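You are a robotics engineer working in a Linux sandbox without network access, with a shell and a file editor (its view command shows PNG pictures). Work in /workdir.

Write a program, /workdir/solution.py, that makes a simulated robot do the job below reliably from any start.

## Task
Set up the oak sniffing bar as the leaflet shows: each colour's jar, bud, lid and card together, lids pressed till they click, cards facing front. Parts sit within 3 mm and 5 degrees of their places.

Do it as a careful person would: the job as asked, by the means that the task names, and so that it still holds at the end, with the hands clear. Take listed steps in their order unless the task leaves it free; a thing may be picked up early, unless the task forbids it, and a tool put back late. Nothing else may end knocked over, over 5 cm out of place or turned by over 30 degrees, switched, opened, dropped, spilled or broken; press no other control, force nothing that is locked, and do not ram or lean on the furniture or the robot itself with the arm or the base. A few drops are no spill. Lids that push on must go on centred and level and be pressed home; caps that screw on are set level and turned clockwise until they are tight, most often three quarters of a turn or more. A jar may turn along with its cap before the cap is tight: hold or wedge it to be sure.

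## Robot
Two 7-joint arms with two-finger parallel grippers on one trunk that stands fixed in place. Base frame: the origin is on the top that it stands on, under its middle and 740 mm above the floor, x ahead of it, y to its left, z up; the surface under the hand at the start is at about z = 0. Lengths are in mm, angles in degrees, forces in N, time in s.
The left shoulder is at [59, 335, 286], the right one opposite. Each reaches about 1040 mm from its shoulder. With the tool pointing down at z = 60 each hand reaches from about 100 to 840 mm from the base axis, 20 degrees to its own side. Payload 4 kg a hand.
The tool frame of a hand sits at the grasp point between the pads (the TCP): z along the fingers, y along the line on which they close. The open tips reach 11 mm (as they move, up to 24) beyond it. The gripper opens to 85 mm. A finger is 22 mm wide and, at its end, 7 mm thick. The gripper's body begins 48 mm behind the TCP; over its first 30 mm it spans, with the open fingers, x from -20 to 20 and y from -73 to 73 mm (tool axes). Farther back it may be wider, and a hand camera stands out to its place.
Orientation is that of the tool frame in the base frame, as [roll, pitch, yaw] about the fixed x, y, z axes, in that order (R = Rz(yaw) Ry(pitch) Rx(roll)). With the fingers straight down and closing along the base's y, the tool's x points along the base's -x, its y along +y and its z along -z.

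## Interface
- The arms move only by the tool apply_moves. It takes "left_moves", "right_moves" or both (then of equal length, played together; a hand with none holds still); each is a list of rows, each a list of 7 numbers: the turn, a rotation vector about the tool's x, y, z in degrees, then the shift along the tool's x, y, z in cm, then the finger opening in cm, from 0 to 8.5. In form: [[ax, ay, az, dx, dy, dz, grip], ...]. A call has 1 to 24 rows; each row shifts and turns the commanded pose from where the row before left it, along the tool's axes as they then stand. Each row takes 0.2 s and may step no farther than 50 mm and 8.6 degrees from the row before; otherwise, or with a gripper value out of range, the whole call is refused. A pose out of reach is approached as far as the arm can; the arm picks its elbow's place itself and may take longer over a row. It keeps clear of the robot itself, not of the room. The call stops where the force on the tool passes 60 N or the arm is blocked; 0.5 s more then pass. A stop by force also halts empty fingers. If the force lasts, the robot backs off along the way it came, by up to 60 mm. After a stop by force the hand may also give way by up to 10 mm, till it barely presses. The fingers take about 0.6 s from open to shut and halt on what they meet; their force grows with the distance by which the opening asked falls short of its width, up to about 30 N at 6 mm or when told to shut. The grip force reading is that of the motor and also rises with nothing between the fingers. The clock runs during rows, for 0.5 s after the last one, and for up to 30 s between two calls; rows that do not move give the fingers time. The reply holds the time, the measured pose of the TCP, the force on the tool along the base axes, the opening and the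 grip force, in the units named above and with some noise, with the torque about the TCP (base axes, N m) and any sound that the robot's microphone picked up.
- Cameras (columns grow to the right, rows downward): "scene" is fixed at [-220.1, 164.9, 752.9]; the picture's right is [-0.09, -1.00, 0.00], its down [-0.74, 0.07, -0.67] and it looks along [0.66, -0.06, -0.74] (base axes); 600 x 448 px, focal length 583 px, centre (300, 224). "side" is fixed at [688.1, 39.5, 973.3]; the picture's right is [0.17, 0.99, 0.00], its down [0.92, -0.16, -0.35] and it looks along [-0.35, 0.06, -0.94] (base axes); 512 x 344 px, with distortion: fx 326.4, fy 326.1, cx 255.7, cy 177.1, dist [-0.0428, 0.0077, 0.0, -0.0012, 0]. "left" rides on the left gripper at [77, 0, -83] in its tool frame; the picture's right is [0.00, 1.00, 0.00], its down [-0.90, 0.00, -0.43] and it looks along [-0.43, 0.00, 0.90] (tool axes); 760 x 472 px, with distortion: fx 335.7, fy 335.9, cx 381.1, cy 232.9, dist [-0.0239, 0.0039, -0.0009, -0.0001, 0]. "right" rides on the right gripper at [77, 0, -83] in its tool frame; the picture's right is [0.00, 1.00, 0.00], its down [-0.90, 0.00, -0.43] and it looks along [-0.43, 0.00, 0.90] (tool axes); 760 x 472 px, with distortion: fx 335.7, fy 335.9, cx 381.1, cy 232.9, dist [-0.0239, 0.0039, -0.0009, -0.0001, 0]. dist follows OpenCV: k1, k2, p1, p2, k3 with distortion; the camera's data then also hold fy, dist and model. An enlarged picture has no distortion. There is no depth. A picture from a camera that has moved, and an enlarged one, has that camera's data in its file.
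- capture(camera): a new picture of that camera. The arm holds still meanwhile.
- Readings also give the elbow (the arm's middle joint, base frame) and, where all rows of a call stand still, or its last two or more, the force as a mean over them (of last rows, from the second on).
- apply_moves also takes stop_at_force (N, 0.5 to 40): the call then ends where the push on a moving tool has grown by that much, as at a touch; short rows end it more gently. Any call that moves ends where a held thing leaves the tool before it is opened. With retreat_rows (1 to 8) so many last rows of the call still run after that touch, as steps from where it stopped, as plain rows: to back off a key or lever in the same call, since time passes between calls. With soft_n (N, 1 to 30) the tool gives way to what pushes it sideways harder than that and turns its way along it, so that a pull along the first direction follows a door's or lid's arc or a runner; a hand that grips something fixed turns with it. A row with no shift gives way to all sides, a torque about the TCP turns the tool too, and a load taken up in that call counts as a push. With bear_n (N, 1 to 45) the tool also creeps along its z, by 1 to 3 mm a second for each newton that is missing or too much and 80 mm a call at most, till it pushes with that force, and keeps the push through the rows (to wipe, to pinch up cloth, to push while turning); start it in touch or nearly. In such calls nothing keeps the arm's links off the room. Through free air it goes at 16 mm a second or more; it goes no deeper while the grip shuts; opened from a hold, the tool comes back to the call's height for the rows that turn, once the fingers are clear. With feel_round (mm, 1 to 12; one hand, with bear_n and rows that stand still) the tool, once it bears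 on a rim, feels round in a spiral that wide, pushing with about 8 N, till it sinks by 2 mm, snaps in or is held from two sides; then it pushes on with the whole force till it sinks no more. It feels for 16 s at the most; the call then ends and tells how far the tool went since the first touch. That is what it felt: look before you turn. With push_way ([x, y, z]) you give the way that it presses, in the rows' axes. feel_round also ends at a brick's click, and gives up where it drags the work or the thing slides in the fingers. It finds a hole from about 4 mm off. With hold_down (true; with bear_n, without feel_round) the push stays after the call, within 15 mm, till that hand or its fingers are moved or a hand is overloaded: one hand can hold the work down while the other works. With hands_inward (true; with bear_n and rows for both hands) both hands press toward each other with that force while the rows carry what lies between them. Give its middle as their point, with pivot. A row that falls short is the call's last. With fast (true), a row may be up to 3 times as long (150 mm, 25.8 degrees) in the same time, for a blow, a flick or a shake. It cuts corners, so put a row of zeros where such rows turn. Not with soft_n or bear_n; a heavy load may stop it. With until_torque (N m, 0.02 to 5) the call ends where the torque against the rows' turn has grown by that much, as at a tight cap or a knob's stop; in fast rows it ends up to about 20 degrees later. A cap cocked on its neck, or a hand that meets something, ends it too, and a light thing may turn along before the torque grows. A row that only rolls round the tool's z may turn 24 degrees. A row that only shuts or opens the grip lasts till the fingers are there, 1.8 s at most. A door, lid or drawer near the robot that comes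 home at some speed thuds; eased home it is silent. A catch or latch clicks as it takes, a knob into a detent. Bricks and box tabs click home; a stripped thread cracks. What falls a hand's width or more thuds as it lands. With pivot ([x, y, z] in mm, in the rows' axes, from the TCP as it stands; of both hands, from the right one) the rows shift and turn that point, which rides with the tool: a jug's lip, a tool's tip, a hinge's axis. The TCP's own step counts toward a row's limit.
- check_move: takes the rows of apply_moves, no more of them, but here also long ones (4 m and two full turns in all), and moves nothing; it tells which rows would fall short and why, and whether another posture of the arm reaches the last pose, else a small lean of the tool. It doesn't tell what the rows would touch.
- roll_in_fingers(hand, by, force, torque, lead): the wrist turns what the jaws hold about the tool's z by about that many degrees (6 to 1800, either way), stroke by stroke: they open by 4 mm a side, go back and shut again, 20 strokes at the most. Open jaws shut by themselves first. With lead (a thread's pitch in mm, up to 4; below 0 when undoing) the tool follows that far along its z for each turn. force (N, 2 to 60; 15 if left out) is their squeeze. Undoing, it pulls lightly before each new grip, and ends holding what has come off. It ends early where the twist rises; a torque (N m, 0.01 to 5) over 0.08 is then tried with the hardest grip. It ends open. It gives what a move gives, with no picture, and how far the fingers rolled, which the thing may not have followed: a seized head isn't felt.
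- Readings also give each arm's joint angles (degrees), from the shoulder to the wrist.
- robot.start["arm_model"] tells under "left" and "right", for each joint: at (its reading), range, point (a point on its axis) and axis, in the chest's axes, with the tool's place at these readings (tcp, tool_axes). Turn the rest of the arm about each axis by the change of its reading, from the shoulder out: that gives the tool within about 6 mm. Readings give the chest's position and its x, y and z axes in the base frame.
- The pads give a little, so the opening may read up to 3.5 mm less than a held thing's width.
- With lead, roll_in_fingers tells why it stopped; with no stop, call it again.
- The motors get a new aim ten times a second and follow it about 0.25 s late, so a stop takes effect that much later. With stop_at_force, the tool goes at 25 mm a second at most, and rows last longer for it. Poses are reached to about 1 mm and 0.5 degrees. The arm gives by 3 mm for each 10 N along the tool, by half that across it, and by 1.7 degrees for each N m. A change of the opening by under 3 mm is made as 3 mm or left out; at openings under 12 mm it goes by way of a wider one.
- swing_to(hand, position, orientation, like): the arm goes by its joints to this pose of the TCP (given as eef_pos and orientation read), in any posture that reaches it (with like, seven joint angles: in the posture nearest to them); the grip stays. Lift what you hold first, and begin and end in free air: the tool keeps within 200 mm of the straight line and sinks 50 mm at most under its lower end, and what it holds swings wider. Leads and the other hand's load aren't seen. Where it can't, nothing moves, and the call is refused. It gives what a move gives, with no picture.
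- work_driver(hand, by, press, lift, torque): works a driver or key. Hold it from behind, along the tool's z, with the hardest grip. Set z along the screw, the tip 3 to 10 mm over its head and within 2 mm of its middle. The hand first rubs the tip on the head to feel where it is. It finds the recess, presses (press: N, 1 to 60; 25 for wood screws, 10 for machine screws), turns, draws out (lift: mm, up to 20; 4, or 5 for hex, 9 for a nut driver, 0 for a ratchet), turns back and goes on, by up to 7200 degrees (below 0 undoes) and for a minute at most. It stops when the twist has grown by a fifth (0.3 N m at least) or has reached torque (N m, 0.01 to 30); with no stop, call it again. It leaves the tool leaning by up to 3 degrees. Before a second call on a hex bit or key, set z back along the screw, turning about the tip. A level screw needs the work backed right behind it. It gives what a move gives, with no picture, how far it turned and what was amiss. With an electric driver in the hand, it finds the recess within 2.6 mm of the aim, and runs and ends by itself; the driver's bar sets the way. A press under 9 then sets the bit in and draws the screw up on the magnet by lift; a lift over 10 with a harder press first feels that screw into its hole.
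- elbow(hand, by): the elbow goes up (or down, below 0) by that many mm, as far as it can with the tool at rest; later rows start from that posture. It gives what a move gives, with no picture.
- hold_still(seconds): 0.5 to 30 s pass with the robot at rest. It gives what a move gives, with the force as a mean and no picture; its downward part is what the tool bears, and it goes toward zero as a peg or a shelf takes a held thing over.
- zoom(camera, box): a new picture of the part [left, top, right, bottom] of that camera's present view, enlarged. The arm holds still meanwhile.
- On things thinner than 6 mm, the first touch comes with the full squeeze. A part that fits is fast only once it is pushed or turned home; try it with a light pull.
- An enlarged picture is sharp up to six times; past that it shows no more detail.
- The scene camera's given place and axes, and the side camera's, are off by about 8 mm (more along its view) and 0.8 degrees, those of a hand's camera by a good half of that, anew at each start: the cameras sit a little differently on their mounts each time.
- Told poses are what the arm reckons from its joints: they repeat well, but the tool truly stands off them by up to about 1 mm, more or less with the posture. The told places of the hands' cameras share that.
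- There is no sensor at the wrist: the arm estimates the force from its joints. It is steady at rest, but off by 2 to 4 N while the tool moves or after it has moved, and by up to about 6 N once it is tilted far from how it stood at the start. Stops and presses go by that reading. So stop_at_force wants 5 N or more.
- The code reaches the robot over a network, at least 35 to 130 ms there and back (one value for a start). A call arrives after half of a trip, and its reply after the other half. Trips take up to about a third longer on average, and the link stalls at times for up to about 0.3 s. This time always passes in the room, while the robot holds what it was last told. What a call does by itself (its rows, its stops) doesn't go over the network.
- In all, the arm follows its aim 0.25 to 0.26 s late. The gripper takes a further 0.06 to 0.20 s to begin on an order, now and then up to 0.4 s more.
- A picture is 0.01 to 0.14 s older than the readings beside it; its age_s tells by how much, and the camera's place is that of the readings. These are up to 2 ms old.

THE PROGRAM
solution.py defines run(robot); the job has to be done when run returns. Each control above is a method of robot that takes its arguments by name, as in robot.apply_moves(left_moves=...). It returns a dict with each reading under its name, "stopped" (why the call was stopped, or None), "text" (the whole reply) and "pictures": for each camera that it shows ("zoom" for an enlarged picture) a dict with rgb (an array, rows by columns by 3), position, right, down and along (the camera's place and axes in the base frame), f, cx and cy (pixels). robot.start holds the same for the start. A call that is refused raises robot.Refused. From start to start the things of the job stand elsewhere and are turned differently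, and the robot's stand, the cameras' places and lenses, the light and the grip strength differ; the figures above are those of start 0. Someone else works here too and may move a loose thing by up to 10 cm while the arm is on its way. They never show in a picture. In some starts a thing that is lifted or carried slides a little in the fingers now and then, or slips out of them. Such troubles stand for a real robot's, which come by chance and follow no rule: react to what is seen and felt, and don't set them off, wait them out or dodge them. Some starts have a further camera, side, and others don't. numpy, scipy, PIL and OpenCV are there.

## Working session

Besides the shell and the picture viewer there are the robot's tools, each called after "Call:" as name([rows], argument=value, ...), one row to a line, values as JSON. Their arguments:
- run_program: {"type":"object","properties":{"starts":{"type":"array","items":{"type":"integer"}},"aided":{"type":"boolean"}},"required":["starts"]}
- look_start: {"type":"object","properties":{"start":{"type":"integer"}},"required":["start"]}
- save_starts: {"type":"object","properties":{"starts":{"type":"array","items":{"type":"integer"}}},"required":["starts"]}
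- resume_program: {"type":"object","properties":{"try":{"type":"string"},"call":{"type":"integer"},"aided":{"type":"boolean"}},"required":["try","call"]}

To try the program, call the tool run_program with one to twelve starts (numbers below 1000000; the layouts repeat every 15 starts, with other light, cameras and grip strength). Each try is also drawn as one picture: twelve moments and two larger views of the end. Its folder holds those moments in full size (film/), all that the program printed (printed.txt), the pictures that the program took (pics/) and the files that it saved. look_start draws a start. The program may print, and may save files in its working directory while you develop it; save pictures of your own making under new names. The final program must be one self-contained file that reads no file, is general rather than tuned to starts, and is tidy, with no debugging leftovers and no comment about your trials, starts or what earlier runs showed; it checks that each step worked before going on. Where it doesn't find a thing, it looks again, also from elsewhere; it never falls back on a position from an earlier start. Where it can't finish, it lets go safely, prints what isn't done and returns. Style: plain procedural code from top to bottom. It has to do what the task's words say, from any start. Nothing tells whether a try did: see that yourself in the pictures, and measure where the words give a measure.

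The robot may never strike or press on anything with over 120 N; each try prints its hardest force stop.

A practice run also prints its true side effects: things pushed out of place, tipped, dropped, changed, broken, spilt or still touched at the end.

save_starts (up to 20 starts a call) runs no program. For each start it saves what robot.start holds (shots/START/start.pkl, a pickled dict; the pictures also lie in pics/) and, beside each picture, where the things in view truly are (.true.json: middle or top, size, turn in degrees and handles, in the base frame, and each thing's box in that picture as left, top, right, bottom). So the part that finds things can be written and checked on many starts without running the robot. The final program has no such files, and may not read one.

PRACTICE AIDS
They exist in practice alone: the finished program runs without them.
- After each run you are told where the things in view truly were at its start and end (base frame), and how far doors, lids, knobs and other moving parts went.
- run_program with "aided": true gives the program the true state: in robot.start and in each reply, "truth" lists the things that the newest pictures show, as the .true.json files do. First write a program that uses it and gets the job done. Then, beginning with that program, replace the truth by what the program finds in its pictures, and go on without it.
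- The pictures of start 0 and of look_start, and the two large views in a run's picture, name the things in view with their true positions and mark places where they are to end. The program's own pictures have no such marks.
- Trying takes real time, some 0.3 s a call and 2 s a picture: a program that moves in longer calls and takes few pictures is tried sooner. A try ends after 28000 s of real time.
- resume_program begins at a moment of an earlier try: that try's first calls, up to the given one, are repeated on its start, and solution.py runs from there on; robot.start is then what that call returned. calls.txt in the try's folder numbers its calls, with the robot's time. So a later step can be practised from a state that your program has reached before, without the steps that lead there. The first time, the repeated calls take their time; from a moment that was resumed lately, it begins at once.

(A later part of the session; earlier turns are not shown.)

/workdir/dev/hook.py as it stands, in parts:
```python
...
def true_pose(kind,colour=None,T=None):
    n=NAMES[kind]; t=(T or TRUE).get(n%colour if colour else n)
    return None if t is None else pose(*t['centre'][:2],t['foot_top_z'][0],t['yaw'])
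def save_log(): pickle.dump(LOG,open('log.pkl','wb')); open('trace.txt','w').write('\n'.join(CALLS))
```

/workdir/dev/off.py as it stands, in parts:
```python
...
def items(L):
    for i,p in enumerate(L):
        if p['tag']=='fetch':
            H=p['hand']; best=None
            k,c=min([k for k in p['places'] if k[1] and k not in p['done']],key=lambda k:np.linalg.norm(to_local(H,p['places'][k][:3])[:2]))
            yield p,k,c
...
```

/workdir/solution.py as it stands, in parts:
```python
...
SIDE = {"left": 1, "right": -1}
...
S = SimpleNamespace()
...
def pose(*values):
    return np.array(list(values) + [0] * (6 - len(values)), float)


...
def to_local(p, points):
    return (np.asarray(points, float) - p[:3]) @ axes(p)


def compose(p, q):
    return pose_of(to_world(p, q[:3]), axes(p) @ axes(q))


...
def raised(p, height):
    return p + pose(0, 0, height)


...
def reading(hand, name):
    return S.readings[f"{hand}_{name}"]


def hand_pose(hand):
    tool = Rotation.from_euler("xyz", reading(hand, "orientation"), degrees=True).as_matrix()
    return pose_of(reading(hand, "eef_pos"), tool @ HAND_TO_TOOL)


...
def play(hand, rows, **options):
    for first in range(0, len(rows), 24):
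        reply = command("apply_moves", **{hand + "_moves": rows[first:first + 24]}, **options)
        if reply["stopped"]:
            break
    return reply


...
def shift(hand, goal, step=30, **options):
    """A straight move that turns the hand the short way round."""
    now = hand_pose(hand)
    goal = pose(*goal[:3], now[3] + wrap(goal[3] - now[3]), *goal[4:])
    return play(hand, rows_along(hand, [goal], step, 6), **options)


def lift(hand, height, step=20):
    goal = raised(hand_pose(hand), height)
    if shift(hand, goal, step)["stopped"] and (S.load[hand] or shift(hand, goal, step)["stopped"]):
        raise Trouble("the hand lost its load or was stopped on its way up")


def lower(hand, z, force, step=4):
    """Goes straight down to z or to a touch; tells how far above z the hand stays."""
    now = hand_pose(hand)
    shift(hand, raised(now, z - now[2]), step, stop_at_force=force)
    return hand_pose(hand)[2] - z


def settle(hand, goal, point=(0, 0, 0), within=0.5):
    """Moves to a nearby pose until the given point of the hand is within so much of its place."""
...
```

Call:
resume_program(try="031_start3", call=394, aided=true)

```text
start 3: the program ran to its end; ended at 1669 s after 582 calls; force stops 0; side effects: sb bud purple broken; sb card green is still touched; picture: runs/049_start3/film.png
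truly, at the start (base frame, mm): oak jar bar middle [302.0, -53.0, 14.0], turned -64.0 degrees; green sniffing jar middle [-6.0, 116.0, 26.0], turned -29.0 degrees; green bud middle [336.0, -415.0, 14.0], turned 14.0 degrees; green name card middle [528.0, -175.0, 63.0], turned -9.0 degrees; orange sniffing jar middle [136.0, 130.0, 26.0], turned -39.0 degrees; orange bud middle [297.0, -327.0, 14.0], turned 28.0 degrees; orange name card middle [534.0, -138.0, 63.0], turned -9.0 degrees; purple sniffing jar middle [93.0, -53.0, 26.0], turned -45.0 degrees; purple bud middle [316.0, -371.0, 14.0], turned 42.0 degrees; purple name card middle [522.0, -213.0, 63.0], turned -9.0 degrees; green lens lid middle [297.0, 169.0, 8.0], turned -51.0 degrees; orange lens lid middle [53.0, 188.0, 8.0], turned -53.0 degrees; purple lens lid middle [150.0, 260.0, 8.0], turned -56.0 degrees; leaflet middle [509.0, 195.0, 133.0], turned -49.0 degrees; card holder middle [528.0, -177.0, 13.0], turned -9.0 degrees; sample tray middle [316.0, -371.0, 4.0], turned -66.0 degrees
truly, at the end (base frame, mm): oak jar bar middle [302.0, -53.0, 14.0], turned -64.0 degrees; green sniffing jar middle [253.0, 29.0, 41.0], turned -62.0 degrees; green bud middle [253.0, 29.0, 45.0], turned 118.0 degrees; green name card middle [297.0, 51.0, 95.0], turned -64.0 degrees; orange sniffing jar middle [295.0, -56.0, 41.0], turned -102.0 degrees; orange bud middle [299.0, -56.0, 45.0], turned 115.0 degrees; orange name card middle [534.0, -138.0, 63.0], turned -9.0 degrees; purple sniffing jar middle [338.0, -142.0, 41.0], turned -108.0 degrees; purple name card middle [522.0, -213.0, 63.0], turned -9.0 degrees; green lens lid middle [253.0, 29.0, 69.0], turned -55.0 degrees; orange lens lid middle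 [295.0, -56.0, 69.0], turned -56.0 degrees; purple lens lid middle [338.0, -142.0, 69.0], turned -120.0 degrees; leaflet middle [509.0, 195.0, 133.0], turned -49.0 degrees; card holder middle [528.0, -176.0, 13.0], turned -9.0 degrees; sample tray middle [316.0, -371.0, 4.0], turned -66.0 degrees
blocked 0.7
(22,) e-0.8 -0/0 4/5 4/5 | e-0.1 -1/0 4/5 4/5 | e-0.9 -0/0 -4/5 -4/5 | e0.3 -0/0 4/5 4/5 | e0.1 -1/0 3/4 3/4 | e-0.6 -0/0 -5/5 -5/5 | e-0.6 -1/0 -4/5 -4/5 | e0.4 -1/0 4/5 4/5 | e-0.6 -0/0 -4/5 -4/5 | e0.0 -1/0 -5/5 -5/5 | e-0.2 -0/0 -0/0 -0/0 | e-0.6 -0/0 -4/5 -4/5
(4.2, 22) e-0.8 -0/0 1/1 1/1 | e0.4 -1/0 -1/0 -1/0 | e-0.4 -0/0 -4/5 -4/5 | e0.1 -0/0 4/5 4/5 | e0.1 -1/0 -5/5 -5/5 | e-0.8 -0/0 -0/0 -0/0 | e-0.2 -1/0 -4/5 -4/5 | e-0.2 -1/0 4/5 4/5 | e-0.3 -0/0 4/5 4/5 | e-0.3 -0/0 4/5 4/5 | e-0.8 -0/0 -4/5 -4/5
(3.2, 6.5, 22) e-0.4 -0/0 -5/5 -5/5 | e-0.0 -1/0 -1/0 -1/0 | e-0.9 -0/0 -4/5 -4/5 | e-0.1 -1/0 -3/1 -3/1 | e0.8 -2/0 4/5 4/5 | e-0.5 -0/0 4/5 4/5 | e-0.6 -0/0 4/5 4/5 | e0.6 -1/0 -4/5 -4/5 | e-0.5 -1/0 -5/5 -5/5 | e0.0 -0/0 4/5 4/5 | e0.4 -1/0 -2/1 -2/1 | e-0.5 -1/0 -5/5 -5/5
```

```bash
cd /workdir && cat > dev/x3.py <<'E'

def run(robot):
    S.robot,S.readings,S.clicks=robot,robot.start,0
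    S.opening={'right':0,'left':85}; S.load=dict.fromkeys(SIDE); S.places={}; S.done=set(); S.active=h='right'; S.mount=dict.fromkeys(SIDE,pose())
    def go(*os):
        S.opening[h]=os[-1]; r=play(h,[[0]*6+[o/10] for o in os for _ in range(3)])
        return reading(h,'finger_gap')
    def T():
        T={t['name']:t for t in robot.capture(camera=h)['truth']}; TRUE.update(T); t=TRUE['green name card']
        return '%.0f/%d'%(to_local(true_pose('bar'),t['centre'])[1]-42,t['tilt'])
    H=hand_pose(h)*(1,1,1,1,0,0); out={}; rng=np.random.default_rng(0)
    for i in range(40):
        V=[(1.5,1.5,22),(2.2,1.5,22),(1.5,1.5,4.2,22),(0,1.5,4.2,22)][i%4]; dy=rng.normal(0,.4)
        G=compose(H,pose(0,dy-.3)); settle(h,G,within=.3)
        r=lower(h,H[2]-22.5,8,3)
        if r>7: print('blocked',dy); lift(h,10); continue
        Z=hand_pose(h); foot=pose(*G[:2],Z[2]-112.6,G[3]+180)
        goal=compose(compose(foot,pose(0,V[1],0,0,0,-V[0])),pose(0,0,112.6,180))
        shift(h,raised(goal,1),3); lower(h,Z[2]-2,5,1); a=T(); F=to_local(foot*(0,0,0,1,0,0),reading(h,'ft_force'))
        for o in V[2:]: go(o)
        lift(h,45); b=T()
        out.setdefault(V,[]).append('F%.0f %s %s'%(F[1],a,b))
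        shift(h,raised(H,22)); lower(h,Z[2],8); go(0); lift(h,H[2]-Z[2])
    for k,v in out.items(): print(k,' | '.join(v))
    save_log()
E
cat dev/p[1-4]*.py dev/hook.py dev/x3.py > solution.py
```

```text
(no output)
```

Call:
resume_program(try="031_start3", call=394, aided=true)

```text
start 3: the program ran to its end; ended at 1230 s after 601 calls; force stops 0; side effects: sb bud purple broken; sb card green is still touched; picture: runs/050_start3/film.png
truly, at the start (base frame, mm): oak jar bar middle [302.0, -53.0, 14.0], turned -64.0 degrees; green sniffing jar middle [-6.0, 116.0, 26.0], turned -29.0 degrees; green bud middle [336.0, -415.0, 14.0], turned 14.0 degrees; green name card middle [528.0, -175.0, 63.0], turned -9.0 degrees; orange sniffing jar middle [136.0, 130.0, 26.0], turned -39.0 degrees; orange bud middle [297.0, -327.0, 14.0], turned 28.0 degrees; orange name card middle [534.0, -138.0, 63.0], turned -9.0 degrees; purple sniffing jar middle [93.0, -53.0, 26.0], turned -45.0 degrees; purple bud middle [316.0, -371.0, 14.0], turned 42.0 degrees; purple name card middle [522.0, -213.0, 63.0], turned -9.0 degrees; green lens lid middle [297.0, 169.0, 8.0], turned -51.0 degrees; orange lens lid middle [53.0, 188.0, 8.0], turned -53.0 degrees; purple lens lid middle [150.0, 260.0, 8.0], turned -56.0 degrees; leaflet middle [509.0, 195.0, 133.0], turned -49.0 degrees; card holder middle [528.0, -177.0, 13.0], turned -9.0 degrees; sample tray middle [316.0, -371.0, 4.0], turned -66.0 degrees
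truly, at the end (base frame, mm): oak jar bar middle [302.0, -53.0, 14.0], turned -64.0 degrees; green sniffing jar middle [253.0, 29.0, 41.0], turned -62.0 degrees; green bud middle [253.0, 29.0, 45.0], turned 118.0 degrees; green name card middle [297.0, 52.0, 91.0], turned -63.0 degrees; orange sniffing jar middle [295.0, -56.0, 41.0], turned -102.0 degrees; orange bud middle [299.0, -56.0, 45.0], turned 115.0 degrees; orange name card middle [534.0, -138.0, 63.0], turned -9.0 degrees; purple sniffing jar middle [338.0, -142.0, 41.0], turned -108.0 degrees; purple name card middle [522.0, -213.0, 63.0], turned -9.0 degrees; green lens lid middle [253.0, 29.0, 69.0], turned -55.0 degrees; orange lens lid middle [295.0, -56.0, 69.0], turned -56.0 degrees; purple lens lid middle [338.0, -142.0, 69.0], turned -120.0 degrees; leaflet middle [509.0, 195.0, 133.0], turned -49.0 degrees; card holder middle [528.0, -176.0, 13.0], turned -9.0 degrees; sample tray middle [316.0, -371.0, 4.0], turned -66.0 degrees
(1.5, 1.5, 22) F-3 1/2 4/5 | F-2 1/2 4/5 | F-1 1/2 1/2 | F-4 1/2 4/5 | F-4 1/2 4/5 | F-4 1/2 4/5 | F-1 1/2 1/2 | F-4 2/2 4/5 | F-3 1/2 1/2 | F-2 1/2 2/3
(2.2, 1.5, 22) F-1 2/3 4/5 | F-2 2/3 4/5 | F-2 2/3 3/4 | F-1 1/3 4/5 | F-3 2/3 4/5 | F-3 1/3 4/5 | F-2 2/3 4/5 | F-3 2/3 4/5 | F-4 2/3 4/5 | F-1 3/3 4/5
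(1.5, 1.5, 4.2, 22) F-0 1/2 4/5 | F-2 1/2 1/2 | F-2 2/2 4/5 | F-3 2/2 2/2 | F-3 1/2 1/2 | F-2 1/2 4/5 | F-1 1/2 4/5 | F-2 2/2 4/5 | F-1 1/2 4/5 | F-0 1/2 4/5
(0, 1.5, 4.2, 22) F-1 -0/0 4/5 | F-1 -0/0 4/5 | F-1 -0/0 -5/5 | F-3 0/1 4/5 | F-2 -0/0 -4/5 | F-1 -0/0 -4/5 | F-5 0/1 1/1 | F-2 0/1 4/5 | F-1 -0/0 -0/0 | F-1 -0/0 -4/5
```

```bash
cd /workdir && ls dev && wc -l dev/p*.py && cat dev/p1_head.py dev/p2_move.py
```

```text
base0.py
c1.py
cam.py
consts.txt
e1.py
e2.py
e3.py
e4.py
e5.py
e6.py
e7.py
e8.py
e9.py
geo1.pkl
geo1.py
go.py
hook.py
lay.py
m1.png
m2.png
mk.sh
mont.py
off.py
p1_head.py
p2_move.py
p3a_view.py
p3b_find.py
p3c_fit.py
p3d_look.py
p4_steps.py
restore.py
spy.py
stub.py
sub.py
t1.py
t2.py
t3.py
x1.py
x2.py
x3.py
  127 dev/p1_head.py
  246 dev/p2_move.py
   49 dev/p3a_view.py
   96 dev/p3b_find.py
  120 dev/p3c_fit.py
  154 dev/p3d_look.py
  185 dev/p4_steps.py
  977 total
"""Sets up the oak sniffing bar in the leaflet's order: jars, buds, lids, cards.

Lengths are in mm and angles in degrees. A pose is [x, y, z, yaw, pitch, roll] in the base frame.
A thing's pose is that of the middle of its underside; its front faces its own -y.
A hand's pose is that of its TCP, with z up along the wrist, y along the closing line and the camera towards -x.
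"""
from types import SimpleNamespace

import cv2
import numpy as np
from scipy.optimize import least_squares
from scipy.spatial.transform import Rotation

COLOURS = ("green", "orange", "purple")
SIDE = {"left": 1, "right": -1}
HAND_TO_TOOL = np.diag([-1.0, 1.0, -1.0])
SHOULDER_X, SHOULDER_Y, WRIST_LENGTH = 60, 330, 309

BAR_TOP, STATION_PITCH, BUD_ON_TRAY, CARD_IN_HOLDER = 26, 96, 4, 5
SEATS = {"jar": (-8, 15), "bud": (-8, 35), "lid": (-8, 61), "card": (42, 15)}
ROUND = ("jar", "lid")
WIDTH = {"jar": 50, "bud": 21, "lid": 56, "card": 3}
HEIGHT = {"jar": 52, "bud": 19, "lid": 16, "card": 115}
TIP_HEIGHT = {"jar": 25, "bud": 6, "lid": 3, "card": 88}
OPEN = {"jar": 68, "bud": 34, "lid": 72, "card": 22}
ENTRY = {"jar": 11, "bud": 32, "lid": 6, "card": 11}

# Solids: pose of the middle, half sizes, and the radius by which the outline is rounded outwards.
SHAPES = {
    "jar": [((0, 0, 26, 0, 0, 0), (0, 0, 26), 25)],
    "bud": [((0, 0, 10, 0, 0, 0), (6, 0, 10), 11)],
    "lid": [((0, 0, 8, 0, 0, 0), (0, 0, 8), 28)],
    "card": [((0, 0, 58, 0, 0, 0), (35, 3, 58), 0)],
    "bar": [((0, 0, 13, 0, 0, 0), (150, 62, 14), 0)],
    "holder": [((0, 0, 13, 0, 0, 0), (46, 50, 13), 0)],
    "leaflet": [((0, -29, 133, 0, 0, -27), (210, 4, 149), 8), ((0, 67, 133, 0, 0, 12.5), (210, 4, 136), 8),
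                ((0, 20, 50, 0, 0, 0), (210, 70, 50), 0)],
    "robot": [((0, 0, 30, 0, 0, 0), (0, 0, 30), 50), ((-20, 0, 80, 0, 0, 0), (90, 28, 32), 0),
              ((-70, 0, 405, 0, -15, 0), (0, 0, 320), 24),
              ((60, 330, 170, 0, 0, 0), (0, 0, 170), 52), ((60, -330, 170, 0, 0, 0), (0, 0, 170), 52)],
}

# Tints: range of hue, range of saturation, least brightness, and the mix of red, green and blue that marks an edge.
TINTS = {
    "green": ((67, 143), (0.25, 2), 0.12, (-1, 1.3, -0.3)),
    "orange": ((-9, 26), (0.45, 2), 0.12, (1, -1, 0)),
    "purple": ((240, 296), (0.25, 2), 0.12, (0.2, -1.2, 1)),
    "oak": ((25, 41), (0.42, 2), 0.12, (1, 0, -1)),
    "amber": ((12, 40), (0.6, 2), 0.12, (1, 0, -1)),
    "white": ((-9, 369), (-1, 0.42), 0.25, (0, 0, 1)),
}

# The search for a thing: the grid and the turns on which it begins, and the score that counts as a find.
SEARCH = {"bar": (9, range(0, 360, 6), 0.6), "leaflet": (12, range(0, 360, 6), 0.6),
          "holder": (8, range(0, 180, 12), 0.5), "jar": (5, range(1), 0.68), "lid": (4, range(1), 0.8),
          "bud": (3, range(0, 180, 20), 0.84), "card": (4, range(0, 360, 6), 0.75)}

# Poses of the left hand from which to look over the table; the right hand mirrors them.
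LOOKOUTS = [(260, 170, 430, 170), (450, 170, 430, 0)]
MORE_LOOKOUTS = [(430, 330, 430, 90), (600, 120, 430, -110), (330, 60, 430, -80)]

# How many points of its edges must agree with a picture for a thing to count as measured.
AGREEING = {"bar": 55, "jar": 24, "lid": 40, "card": 65}

S = SimpleNamespace()


class Trouble(Exception):
    """A step did not work out."""


# ---------------------------------------------------------------- geometry

def pose(*values):
    return np.array(list(values) + [0] * (6 - len(values)), float)


def axes(p):
    return Rotation.from_euler("ZYX", p[3:], degrees=True).as_matrix()


def pose_of(position, rotation):
    return np.r_[position, Rotation.from_matrix(rotation).as_euler("ZYX", degrees=True)]


def to_world(p, points):
    return np.asarray(points, float) @ axes(p).T + p[:3]


def to_local(p, points):
    return (np.asarray(points, float) - p[:3]) @ axes(p)


def compose(p, q):
    return pose_of(to_world(p, q[:3]), axes(p) @ axes(q))


def inverse(p):
    return pose_of(to_local(p, [0, 0, 0]), axes(p).T)


def raised(p, height):
    return p + pose(0, 0, height)


def wrap(angle):
    return (angle + 180) % 360 - 180


def lattice(xs, ys, zs):
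    return np.stack(np.meshgrid(xs, ys, zs, indexing="ij"), -1).reshape(-1, 3).astype(float)


def circle(radius, z, count=24):
    a = np.arange(count) * 2 * np.pi / count
    return np.c_[radius * np.cos(a), radius * np.sin(a), np.full(count, z)]


def station(colour):
    return (COLOURS.index(colour) - 1) * STATION_PITCH


def seat(kind, colour):
    """Where a part belongs, by the bar's latest pose."""
    return compose(S.places["bar", None], pose(station(colour), *SEATS[kind]))


# ---------------------------------------------------------------- moving

def command(name, **arguments):
    try:
        reply = getattr(S.robot, name)(**arguments)
    except S.robot.Refused as refusal:
        raise Trouble(f"{name} was refused: {refusal}")
    if "left_eef_pos" in reply:
        S.readings = reply
    S.clicks += "snap" in str(reply.get("heard"))
    return reply


def reading(hand, name):
    return S.readings[f"{hand}_{name}"]


def hand_pose(hand):
    tool = Rotation.from_euler("xyz", reading(hand, "orientation"), degrees=True).as_matrix()
    return pose_of(reading(hand, "eef_pos"), tool @ HAND_TO_TOOL)


def between(start, goals, step, turn):
    """Poses from start through the goals, no farther apart than step and turn."""
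    poses = [start]
    for goal in goals:
        change = goal - poses[-1]
        count = int(max(np.linalg.norm(change[:3]) / step, np.abs(change[3:]).sum() / turn)) + 1
        poses += list(np.linspace(poses[-1], goal, count + 1)[1:])
    return poses


def rows_along(hand, goals, step, turn):
    poses = between(hand_pose(hand), goals, step, turn)
    rows = []
    for a, b in zip(poses, poses[1:]):
        tool = axes(a) @ HAND_TO_TOOL
        spin = Rotation.from_matrix(tool.T @ axes(b) @ HAND_TO_TOOL).as_rotvec(degrees=True)
        rows.append(np.r_[spin, (b - a)[:3] @ tool / 10, S.opening[hand] / 10].tolist())
    return rows


def play(hand, rows, **options):
    for first in range(0, len(rows), 24):
        reply = command("apply_moves", **{hand + "_moves": rows[first:first + 24]}, **options)
        if reply["stopped"]:
            break
    return reply


def still(hand, count=1, **options):
    return play(hand, [[0, 0, 0, 0, 0, 0, S.opening[hand] / 10]] * count, **options)


def set_opening(hand, opening):
    S.opening[hand] = opening
    still(hand, 2)


def shift(hand, goal, step=30, **options):
    """A straight move that turns the hand the short way round."""
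    now = hand_pose(hand)
    goal = pose(*goal[:3], now[3] + wrap(goal[3] - now[3]), *goal[4:])
    return play(hand, rows_along(hand, [goal], step, 6), **options)


def lift(hand, height, step=20):
    goal = raised(hand_pose(hand), height)
    if shift(hand, goal, step)["stopped"] and (S.load[hand] or shift(hand, goal, step)["stopped"]):
        raise Trouble("the hand lost its load or was stopped on its way up")


def lower(hand, z, force, step=4):
    """Goes straight down to z or to a touch; tells how far above z the hand stays."""
    now = hand_pose(hand)
    shift(hand, raised(now, z - now[2]), step, stop_at_force=force)
    return hand_pose(hand)[2] - z


def settle(hand, goal, point=(0, 0, 0), within=0.5):
    """Moves to a nearby pose until the given point of the hand is within so much of its place."""
    for _ in range(5):
        error = to_world(hand_pose(hand), point) - to_world(goal, point)
        if np.hypot(*error[:2]) < within and abs(error[2]) < 2 and abs(wrap(hand_pose(hand)[3] - goal[3])) < 0.5:
            return
        shift(hand, goal, 10)


# ---------------------------------------------------------------- keeping clear

def finger_reach(opening):
    """How far the fingertips reach below the TCP."""
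    return np.sqrt(57 ** 2 - (opening / 2 - 6.3) ** 2) - 33


def hand_points(opening):
    """Points on the outside of the fingers, the gripper, its camera and the wrist."""
    tip, half = -finger_reach(opening), opening / 2
    outline = [(11, half, tip), (11, half + 7, tip), (11, half + 14, tip + 14), (14, half + 19, tip + 30),
               (18, half + 26, tip + 46), (20, 56 + opening / 5, 48), (20, 56 + opening / 5, 70)]
    parts = [lattice((-x, 0, x), (-y, y), [z]) for x, y, z in outline]
    parts += [lattice((-20, 20), (-30, 0, 30), [50]), lattice((-102, -80, -58), (-25, 0, 25), (60, 90, 125)),
              lattice([68], (-30, 0, 30), (90, 120, 150))]
    return np.vstack(parts + [circle(50, z, 12) for z in range(80, 340, 32)])


def load_points(hand):
    """Points on what the hand holds, in the hand's frame."""
    if S.load[hand] is None:
        return np.zeros((0, 3))
    kind, grasp = S.load[hand]
    middle, half, radius = SHAPES[kind][0]
    core = lattice(*[np.unique([-h, 0, h]) for h in half]) + middle[:3]
    return to_world(grasp, (core[:, None] + circle(radius, 0, 8)).reshape(-1, 3))


def solids(ignore=()):
    things = {**S.places, **{part: seat(*part) for part in S.done}, ("robot", None): pose()}
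    return [(compose(place, pose(*middle)), half, radius) for name, place in things.items() if name not in ignore
            for middle, half, radius in SHAPES[name[0]]]


def clearance(poses, points, obstacles):
    cloud = np.vstack([to_world(p, points) for p in poses])
    least = np.inf
    for middle, half, radius in obstacles:
        out = np.maximum(np.abs(to_local(middle, cloud)) - half, 0)
        least = min(least, np.hypot(np.maximum(np.hypot(out[:, 0], out[:, 1]) - radius, 0), out[:, 2]).min())
    return least


def polar(hand, point):
    """Distance and bearing from the hand's shoulder."""
    x, y = point[0] - SHOULDER_X, point[1] - SIDE[hand] * SHOULDER_Y
    return np.array([np.hypot(x, y), np.degrees(np.arctan2(y, x))])


def wrist_polar(hand, p):
    return polar(hand, to_world(p, (0, 0, WRIST_LENGTH)))


def unwrapped(hand, goal):
    """The goal with its yaw on the turn that keeps the arm's last joint in range, and that joint's angle there."""
    now = hand_pose(hand)
    swing = wrist_polar(hand, goal)[1] - wrist_polar(hand, now)[1]
    neutral = now[3] + swing + SIDE[hand] * reading(hand, "joint angles")[6]
    twist = wrap(goal[3] - neutral)
    return pose(*goal[:3], neutral + twist, *goal[4:]), abs(twist)


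def route(hand, goal, below=0):
    """Poses that lead up, round the shoulder and down to the goal, or None. The arm must also reach below it."""
    now, goal = hand_pose(hand), unwrapped(hand, goal)[0]
    points = np.vstack([hand_points(S.opening[hand]), load_points(hand)])
    lowest = 88 - min((points @ axes(p)[2]).min() for p in (now, goal))
    sweep = np.linspace(now, goal, 7)
    distance, bearing = np.linspace(polar(hand, now), polar(hand, goal), 7).T
    arc = sweep.copy()
    arc[:, 0] = SHOULDER_X + distance * np.cos(np.radians(bearing))
    arc[:, 1] = SIDE[hand] * SHOULDER_Y + distance * np.sin(np.radians(bearing))
    obstacles, tries = solids(), 0
    margin = min(18, clearance([raised(p, max(lowest - p[2], 0)) for p in (now, goal)], points, obstacles) - 1)
    for floor in lowest + np.array([0, 25, 50, 90, 140, 210]):
        for way in (sweep.copy(), arc.copy()):
            way[:, 2] = np.maximum(way[:, 2], floor)
            if clearance(between(way[0], way[1:], 15, 10), points, obstacles) < max(margin, 4):
                continue
            rows = rows_along(hand, [*way, goal, raised(goal, -below)], 400, 90)
            if "short" not in command("check_move", **{hand + "_moves": rows})["text"]:
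                return [*way, goal]
            tries += 1
            if tries == 4:
                return None
    return None


def follow(hand, way):
    reply = play(hand, rows_along(hand, way + way[-1:], 40, 8))
    if reply["stopped"]:
        raise Trouble(reply["stopped"])
    now = hand_pose(hand)
    if np.linalg.norm(now[:3] - way[-1][:3]) > 12 or abs(wrap(now[3] - way[-1][3])) > 4:
        raise Trouble("the arm fell short of its goal")


def travel(hand, goal):
    """Takes the hand to the goal if there is a clear way; tells whether it did."""
    use(hand)
    way = route(hand, goal)
    if way:
        follow(hand, way)
    return bool(way)


def unwind(hand):
    """Brings a raised arm into its elbow-up posture in front of its shoulder."""
    command("swing_to", hand=hand, position=[400, SIDE[hand] * SHOULDER_Y, 430], orientation=[180, 0, 0],
            like=[0, 10, 0, 70, 0, 100, 0])


def park(hand):
    way = route(hand, pose(230, SIDE[hand] * 590, 450, 180 + SIDE[hand] * 57))
    if not way:
        lift(hand, 430 - hand_pose(hand)[2], 40)
        unwind(hand)
        way = route(hand, pose(230, SIDE[hand] * 590, 450, 180 + SIDE[hand] * 57))
    if way:
        follow(hand, way)


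def use(hand):
    """One arm works at a time; the other waits at its side."""
    if S.active != hand:
        park(S.active)
        S.active = hand


def usable_hands():
    """The hands that may go to work, the active one first."""
    return [S.active] if S.load[S.active] else sorted(SIDE, key=lambda hand: hand != S.active)


def approach(options, opening, above, ignore, hands=None):
    """Takes a hand to so much above the best of the poses that it can reach; tells the hand and that pose."""
    points, obstacles = hand_points(opening), solids(ignore)
    hands = hands or usable_hands()
    ranked = []
    for option in options:
        room = clearance([raised(option, z) for z in np.linspace(0, above, 6)], points, obstacles)
        for hand in hands:
            if room > 3 and 248 < wrist_polar(hand, option)[0] < 700:
                strain = max(unwrapped(hand, option)[1] - 100, 0) / 8 + abs(option[4]) / 2
                ranked.append((strain + 60 / min(room, 20) + 6 * (hand != S.active), hand, option))
    ranked.sort(key=lambda entry: entry[0])
    for first in range(0, min(len(ranked), 90), 10):
        for _, hand, option in sorted(ranked[first:first + 10], key=lambda entry: entry[1] != ranked[first][1]):
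            use(hand)
            if S.load[hand] is None:
                S.opening[hand] = opening
            way = route(hand, raised(option, above), above)
            if way:
                follow(hand, way)
                return hand, option
    raise Trouble("no hand finds a clear way there")
```

```bash
cd /workdir && cat dev/p4_steps.py dev/hook.py dev/spy.py dev/mk.sh
```

```text
# ---------------------------------------------------------------- the steps

def grasps(kind, place):
    """Hand poses that hold a thing standing at this place."""
    turns = range(0, 360, 15) if kind in ROUND else (0, 180)
    tips = [pose(0, 0, max(TIP_HEIGHT[kind], 2.5 + 11 * abs(np.sin(np.radians(pitch)))), turn, pitch)
            for pitch in (0, 10, 20, 30, -10) for turn in turns]
    return [compose(compose(place, tip), pose(0, 0, finger_reach(WIDTH[kind]))) for tip in tips]


def holds(hand, kind):
    return abs(reading(hand, "finger_gap") - WIDTH[kind]) < 3 and reading(hand, "finger_force") > 0.3


def check_hold(hand):
    if not holds(hand, S.load[hand][0]):
        raise Trouble("it has slipped out of the fingers")


def grip(hand, kind):
    """Shuts the fingers; on a bud they shut anew, a little further each time, until they just bear."""
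    if kind != "bud":
        return set_opening(hand, 0)
    for opening in np.arange(20.4, 18, -0.25):
        set_opening(hand, max(S.opening[hand], 25))
        set_opening(hand, opening)
        if reading(hand, "finger_force") > 0.8:
            break


def fetch(kind, colour):
    """Picks a part up; tells with which hand."""
    part = kind, colour
    hands = [hand for hand in usable_hands() if kind in ROUND or polar(hand, seat(*part))[0] > 255]
    for _ in range(5):
        place = S.places[part]
        hand, goal = approach(grasps(kind, place), OPEN[kind], 90, [part], hands)
        grasp = compose(inverse(goal), place)
        for height in (HEIGHT[kind] - TIP_HEIGHT[kind] + 16, 0):
            S.places[part] = spot(look(hand), kind, colour)
            if np.linalg.norm((S.places[part] - place)[:3]) > 12 or abs(wrap(S.places[part][3] - place[3])) > 20:
                break
            goal = compose(S.places[part], inverse(grasp))
            settle(hand, raised(goal, height or hand_pose(hand)[2] - goal[2]))
        else:
            break
    else:
        raise Trouble("it does not stay in its place")
    if lower(hand, goal[2], 8) > 3:
        raise Trouble("the fingers met something")
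    grip(hand, kind)
    if not holds(hand, kind):
        raise Trouble("the grip missed")
    S.origin = S.places.pop(part)
    grasp = compose(inverse(hand_pose(hand)), S.origin)
    S.load[hand] = kind, grasp
    lift(hand, 40)
    check_hold(hand)
    return hand


def aim(hand, kind, colour, height):
    """Brings the held part to so much above its seat, by pictures that show both; tells the hand's pose at the seat."""
    for _ in range(5):
        check_hold(hand)
        view = look(hand)
        refit_bar(view)
        if kind != "bud":
            refit_load(view, colour)
        now, target = compose(hand_pose(hand), S.load[hand][1]), seat(kind, colour)
        if kind in ROUND:
            target[3] = now[3]
        elif kind == "bud":
            target[3] += 180 * round(wrap(now[3] - target[3]) / 180)
        goal = compose(target, inverse(S.load[hand][1]))
        error = raised(target, height) - now
        if np.hypot(*error[:2]) < 0.6 and abs(error[2]) < 3 and abs(wrap(error[3])) < 0.5:
            break
        settle(hand, raised(goal, height), S.load[hand][1][:3], 0.4)
    return goal


def put(hand, kind, colour):
    """Carries the held part to its seat, sets it in and lets go."""
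    turns = range(0, 360, 15) if kind in ROUND else (0, 180) if kind == "bud" else (0,)
    options = [compose(seat(kind, colour) + pose(0, 0, 0, turn), inverse(S.load[hand][1])) for turn in turns]
    approach(options, WIDTH[kind], ENTRY[kind] + 45, [(other, colour) for other in SEATS], [hand])
    for _ in range(5):
        goal = aim(hand, kind, colour, ENTRY[kind] + 8)
        if kind == "bud":
            lower(hand, goal[2] + 22 + 11 * abs(np.sin(np.radians(goal[4]))), 6, 2)
            break
        if lower(hand, goal[2] - 4, 8, 3) < 7:
            break
        lift(hand, 10)
    else:
        raise Trouble("it does not go in")
    check_hold(hand)
    if kind == "bud":
        set_opening(hand, 24.3)
        set_opening(hand, 16)
    else:
        if kind == "card":
            shift(hand, raised(hand_pose(hand), 0.5))
        set_opening(hand, OPEN[kind])
    S.load[hand], S.places[kind, colour] = None, seat(kind, colour)
    lift(hand, 60)


def sits(view, kind, colour):
    """Tells whether a part is seen in its seat."""
    refit_bar(view)
    if kind == "bud":
        return True
    place = measure(view, kind, colour, seat(kind, colour), 12)
    if place is None:
        raise Trouble("it is not seen in its seat")
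    S.places[kind, colour] = seat(kind, colour) if kind == "card" else place
    return np.hypot(*to_local(seat(kind, colour), to_world(place, (0, 0, HEIGHT[kind] / 2)))[:2]) < 2.3


def press(colour):
    """Presses a lid down with both fingertips, harder each time, until it clicks."""
    options = [seat("lid", colour) + pose(0, 0, 16 + finger_reach(38), turn) for turn in range(0, 360, 15)]
    hand, goal = approach(options, 38, 30, [(other, colour) for other in SEATS])
    refit_bar(look(hand))
    goal[:2] = seat("lid", colour)[:2]
    settle(hand, raised(goal, 8))
    if 1 < lower(hand, goal[2] - 3, 6, 2) < 6.5:
        for force in (15, 25, 35, 45):
            if S.clicks == 0:
                still(hand, 5, bear_n=force)
    lift(hand, 50)
    if S.clicks == 0:
        raise Trouble("it does not click")


def recover(kind, colour):
    """Frees the hand after a trouble, and finds the part again."""
    hand = S.active
    if S.load[hand] and holds(hand, kind):
        goal = compose(S.origin, inverse(S.load[hand][1]))
        approach([goal], WIDTH[kind], 40, [("holder", None)], [hand])
        settle(hand, raised(goal, 25))
        lower(hand, goal[2], 6, 3)
    S.load[hand] = None
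    last = S.places.pop((kind, colour), hand_pose(hand))
    set_opening(hand, max(OPEN[kind], S.opening[hand]))
    lift(hand, 60)
    find(look_down(last, 260), kind, colour, CARD_IN_HOLDER if kind == "card" else 0)


def set_up(kind, colour):
    for _ in range(6):
        try:
            hand = fetch(kind, colour)
            S.clicks = 0
            put(hand, kind, colour)
            if sits(look(hand), kind, colour):
                if kind == "lid":
                    press(colour)
                del S.places[kind, colour]
                S.done.add((kind, colour))
                return
        except Trouble as trouble:
            note(kind, colour, trouble)
            recover(kind, colour)


def run(robot):
    S.robot, S.readings, S.active, S.clicks = robot, robot.start, "right", 0
    S.opening, S.load, S.mount = dict.fromkeys(SIDE, 85), dict.fromkeys(SIDE), dict.fromkeys(SIDE, pose())
    S.places, S.done = {}, set()
    for hand in SIDE:
        lift(hand, 430 - hand_pose(hand)[2], 40)
    for hand in SIDE:
        unwind(hand)
    survey()
    for kind in SEATS:
        for colour in COLOURS:
            try:
                set_up(kind, colour)
            except Trouble as trouble:
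                print(f"Not done: the {colour} {kind} ({trouble})")
    park(S.active)


import pickle, time, inspect
np.set_printoptions(suppress=True,precision=2,linewidth=200)
LOG=[]; CALLS=[]; TRUE={}; COUNT={}
_command=command
def command(name,**a):
    r=_command(name,**a); COUNT[name]=COUNT.get(name,0)+1; COUNT['n']=COUNT.get('n',0)+1
    for t in r.get('truth') or []: TRUE[t['name']]=t
    if name in('capture','zoom'):
        p=dict(r['pictures'][a['camera'] if name=='capture' else 'zoom']); h=a['camera']
        p.update(cam=h,tag=getattr(S,'tag',''),zoom=name=='zoom',truth=dict(TRUE),n=COUNT['n'],mount=getattr(S,'mount',{}).get(h),places=dict(S.places),done=set(S.done))
        if h in SIDE: p.update(hand=hand_pose(h),gap=reading(h,'finger_gap'),load=S.load[h])
        p['jpg']=cv2.imencode('.jpg',p.pop('rgb'),[cv2.IMWRITE_JPEG_QUALITY,97,cv2.IMWRITE_JPEG_SAMPLING_FACTOR,cv2.IMWRITE_JPEG_SAMPLING_FACTOR_444])[1]
        LOG.append(p)
    h=getattr(S,'active','right'); R=S.readings
    CALLS.append('%d %s %s %s gap %.1f/%.1f ask %.1f F%s %s %s %s'%(COUNT['n'],'<'.join(f.function for f in inspect.stack(0)[2:6]),h[0],hand_pose(h).round(1),reading(h,'finger_gap'),reading(h,'finger_force'),S.opening[h],reading(h,'ft_force'),(r.get('stopped') or '')[:60],r.get('heard') or '',r['text'][:150].replace('\n',' ') if name=='check_move' else ''))
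    if name=='check_move': S.why=r['text']
    elif r.get('stopped') and ('stop_at_force' not in a or 'left the' in r['stopped']) and (any(S.load.values()) or 'left the' not in r['stopped']): print('  !! stopped',COUNT['n'],r['stopped'][:70])
    if r.get('heard') not in(None,'snap'): print('  heard',COUNT['n'],r['heard'])
    return r
NAMES={'jar':'%s sniffing jar','bud':'%s bud','lid':'%s lens lid','card':'%s name card','bar':'oak jar bar','holder':'card holder','leaflet':'leaflet'}
def true_pose(kind,colour=None,T=None):
    n=NAMES[kind]; t=(T or TRUE).get(n%colour if colour else n)
    return None if t is None else pose(*t['centre'][:2],t['foot_top_z'][0],t['yaw'])
def save_log(): pickle.dump(LOG,open('log.pkl','wb')); open('trace.txt','w').write('\n'.join(CALLS))


import inspect
def note(*a): print('TROUBLE',COUNT['n'],*a)
def tr(k,c):
    t=TRUE.get(NAMES[k]%c if c else NAMES[k]); return t
LAST={}
def watch():
    for n,t in TRUE.items():
        o=LAST.get(n)
        if o and (np.linalg.norm(np.subtract(o['centre'],t['centre']))>3.5 or abs(wrap(o['yaw']-t['yaw']))>6) and n!=getattr(S,'cur',''):
            print('  MOVED',COUNT['n'],n,o['centre'],o['yaw'],'->',t['centre'],t['yaw'],t['tilt'])
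        LAST[n]=t
_look=look
def look(hand):
    S.tag=inspect.stack()[1].function; v=_look(hand); watch(); return v
_survey=survey
def survey():
    _survey()
    for (k,c),p in S.places.items():
        t=true_pose(k,c)
        if t is not None and (np.linalg.norm((p-t)[:2])>9 or k in('bar','card') and abs(wrap(p[3]-t[3]))>5): print('  survey',k,c,(p-t)[:4].round(0))
    if COUNT['capture']!=21: print('  survey pictures',COUNT['capture'])
_grip=grip
def grip(hand,kind):
    n=COUNT['n']; _grip(hand,kind)
    if kind=='bud': S.info='g%d:%.1f/%.1f'%((COUNT['n']-n)//2,reading(hand,'finger_gap'),reading(hand,'finger_force'))
_fetch=fetch
def fetch(k,c):
    S.info=''; h=_fetch(k,c); S.cur=NAMES[k]%c; return h
_lower=lower
def lower(hand,z,force,step=4):
    r=_lower(hand,z,force,step)
    if inspect.stack()[1].function=='put':
        if S.load[hand][0]=='bud': S.info+=' f%.1f'%reading(hand,'finger_force')
        elif r>=7: print('  blocked',COUNT['n'],S.load[hand][0],round(r-4,1))
    return r
_sits=sits
def sits(v,k,c):
    r=None
    try:
        r=_sits(v,k,c); return r
    finally:
        t=tr(k,c); S.cur=''
        if t:
            s=compose(true_pose('bar'),pose(station(c),*SEATS[k])); d=to_local(s,t['centre'])-[0,0,HEIGHT[k]/2]
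            if k not in ROUND or abs(d).max()>2.2 or not r: print(k,c[0],d.round(0).astype(int),'y%d'%(wrap(2*(t['yaw']-s[3]))/2),'t%d'%t['tilt'],v.hand[0],COUNT['n'],'' if r else 'REDO',S.info)
        elif not r: print(k,c,'REDO',COUNT['n'])
_run=run
def run(robot):
    for t in robot.start.get('truth',[]): TRUE[t['name']]=t
    try: _run(robot)
    finally:
        save_log(); print(COUNT['n'],S.readings['clock'])
cd /workdir; cat dev/p[1-4]*.py dev/hook.py dev/spy.py > solution.py; python -c "import solution"
```

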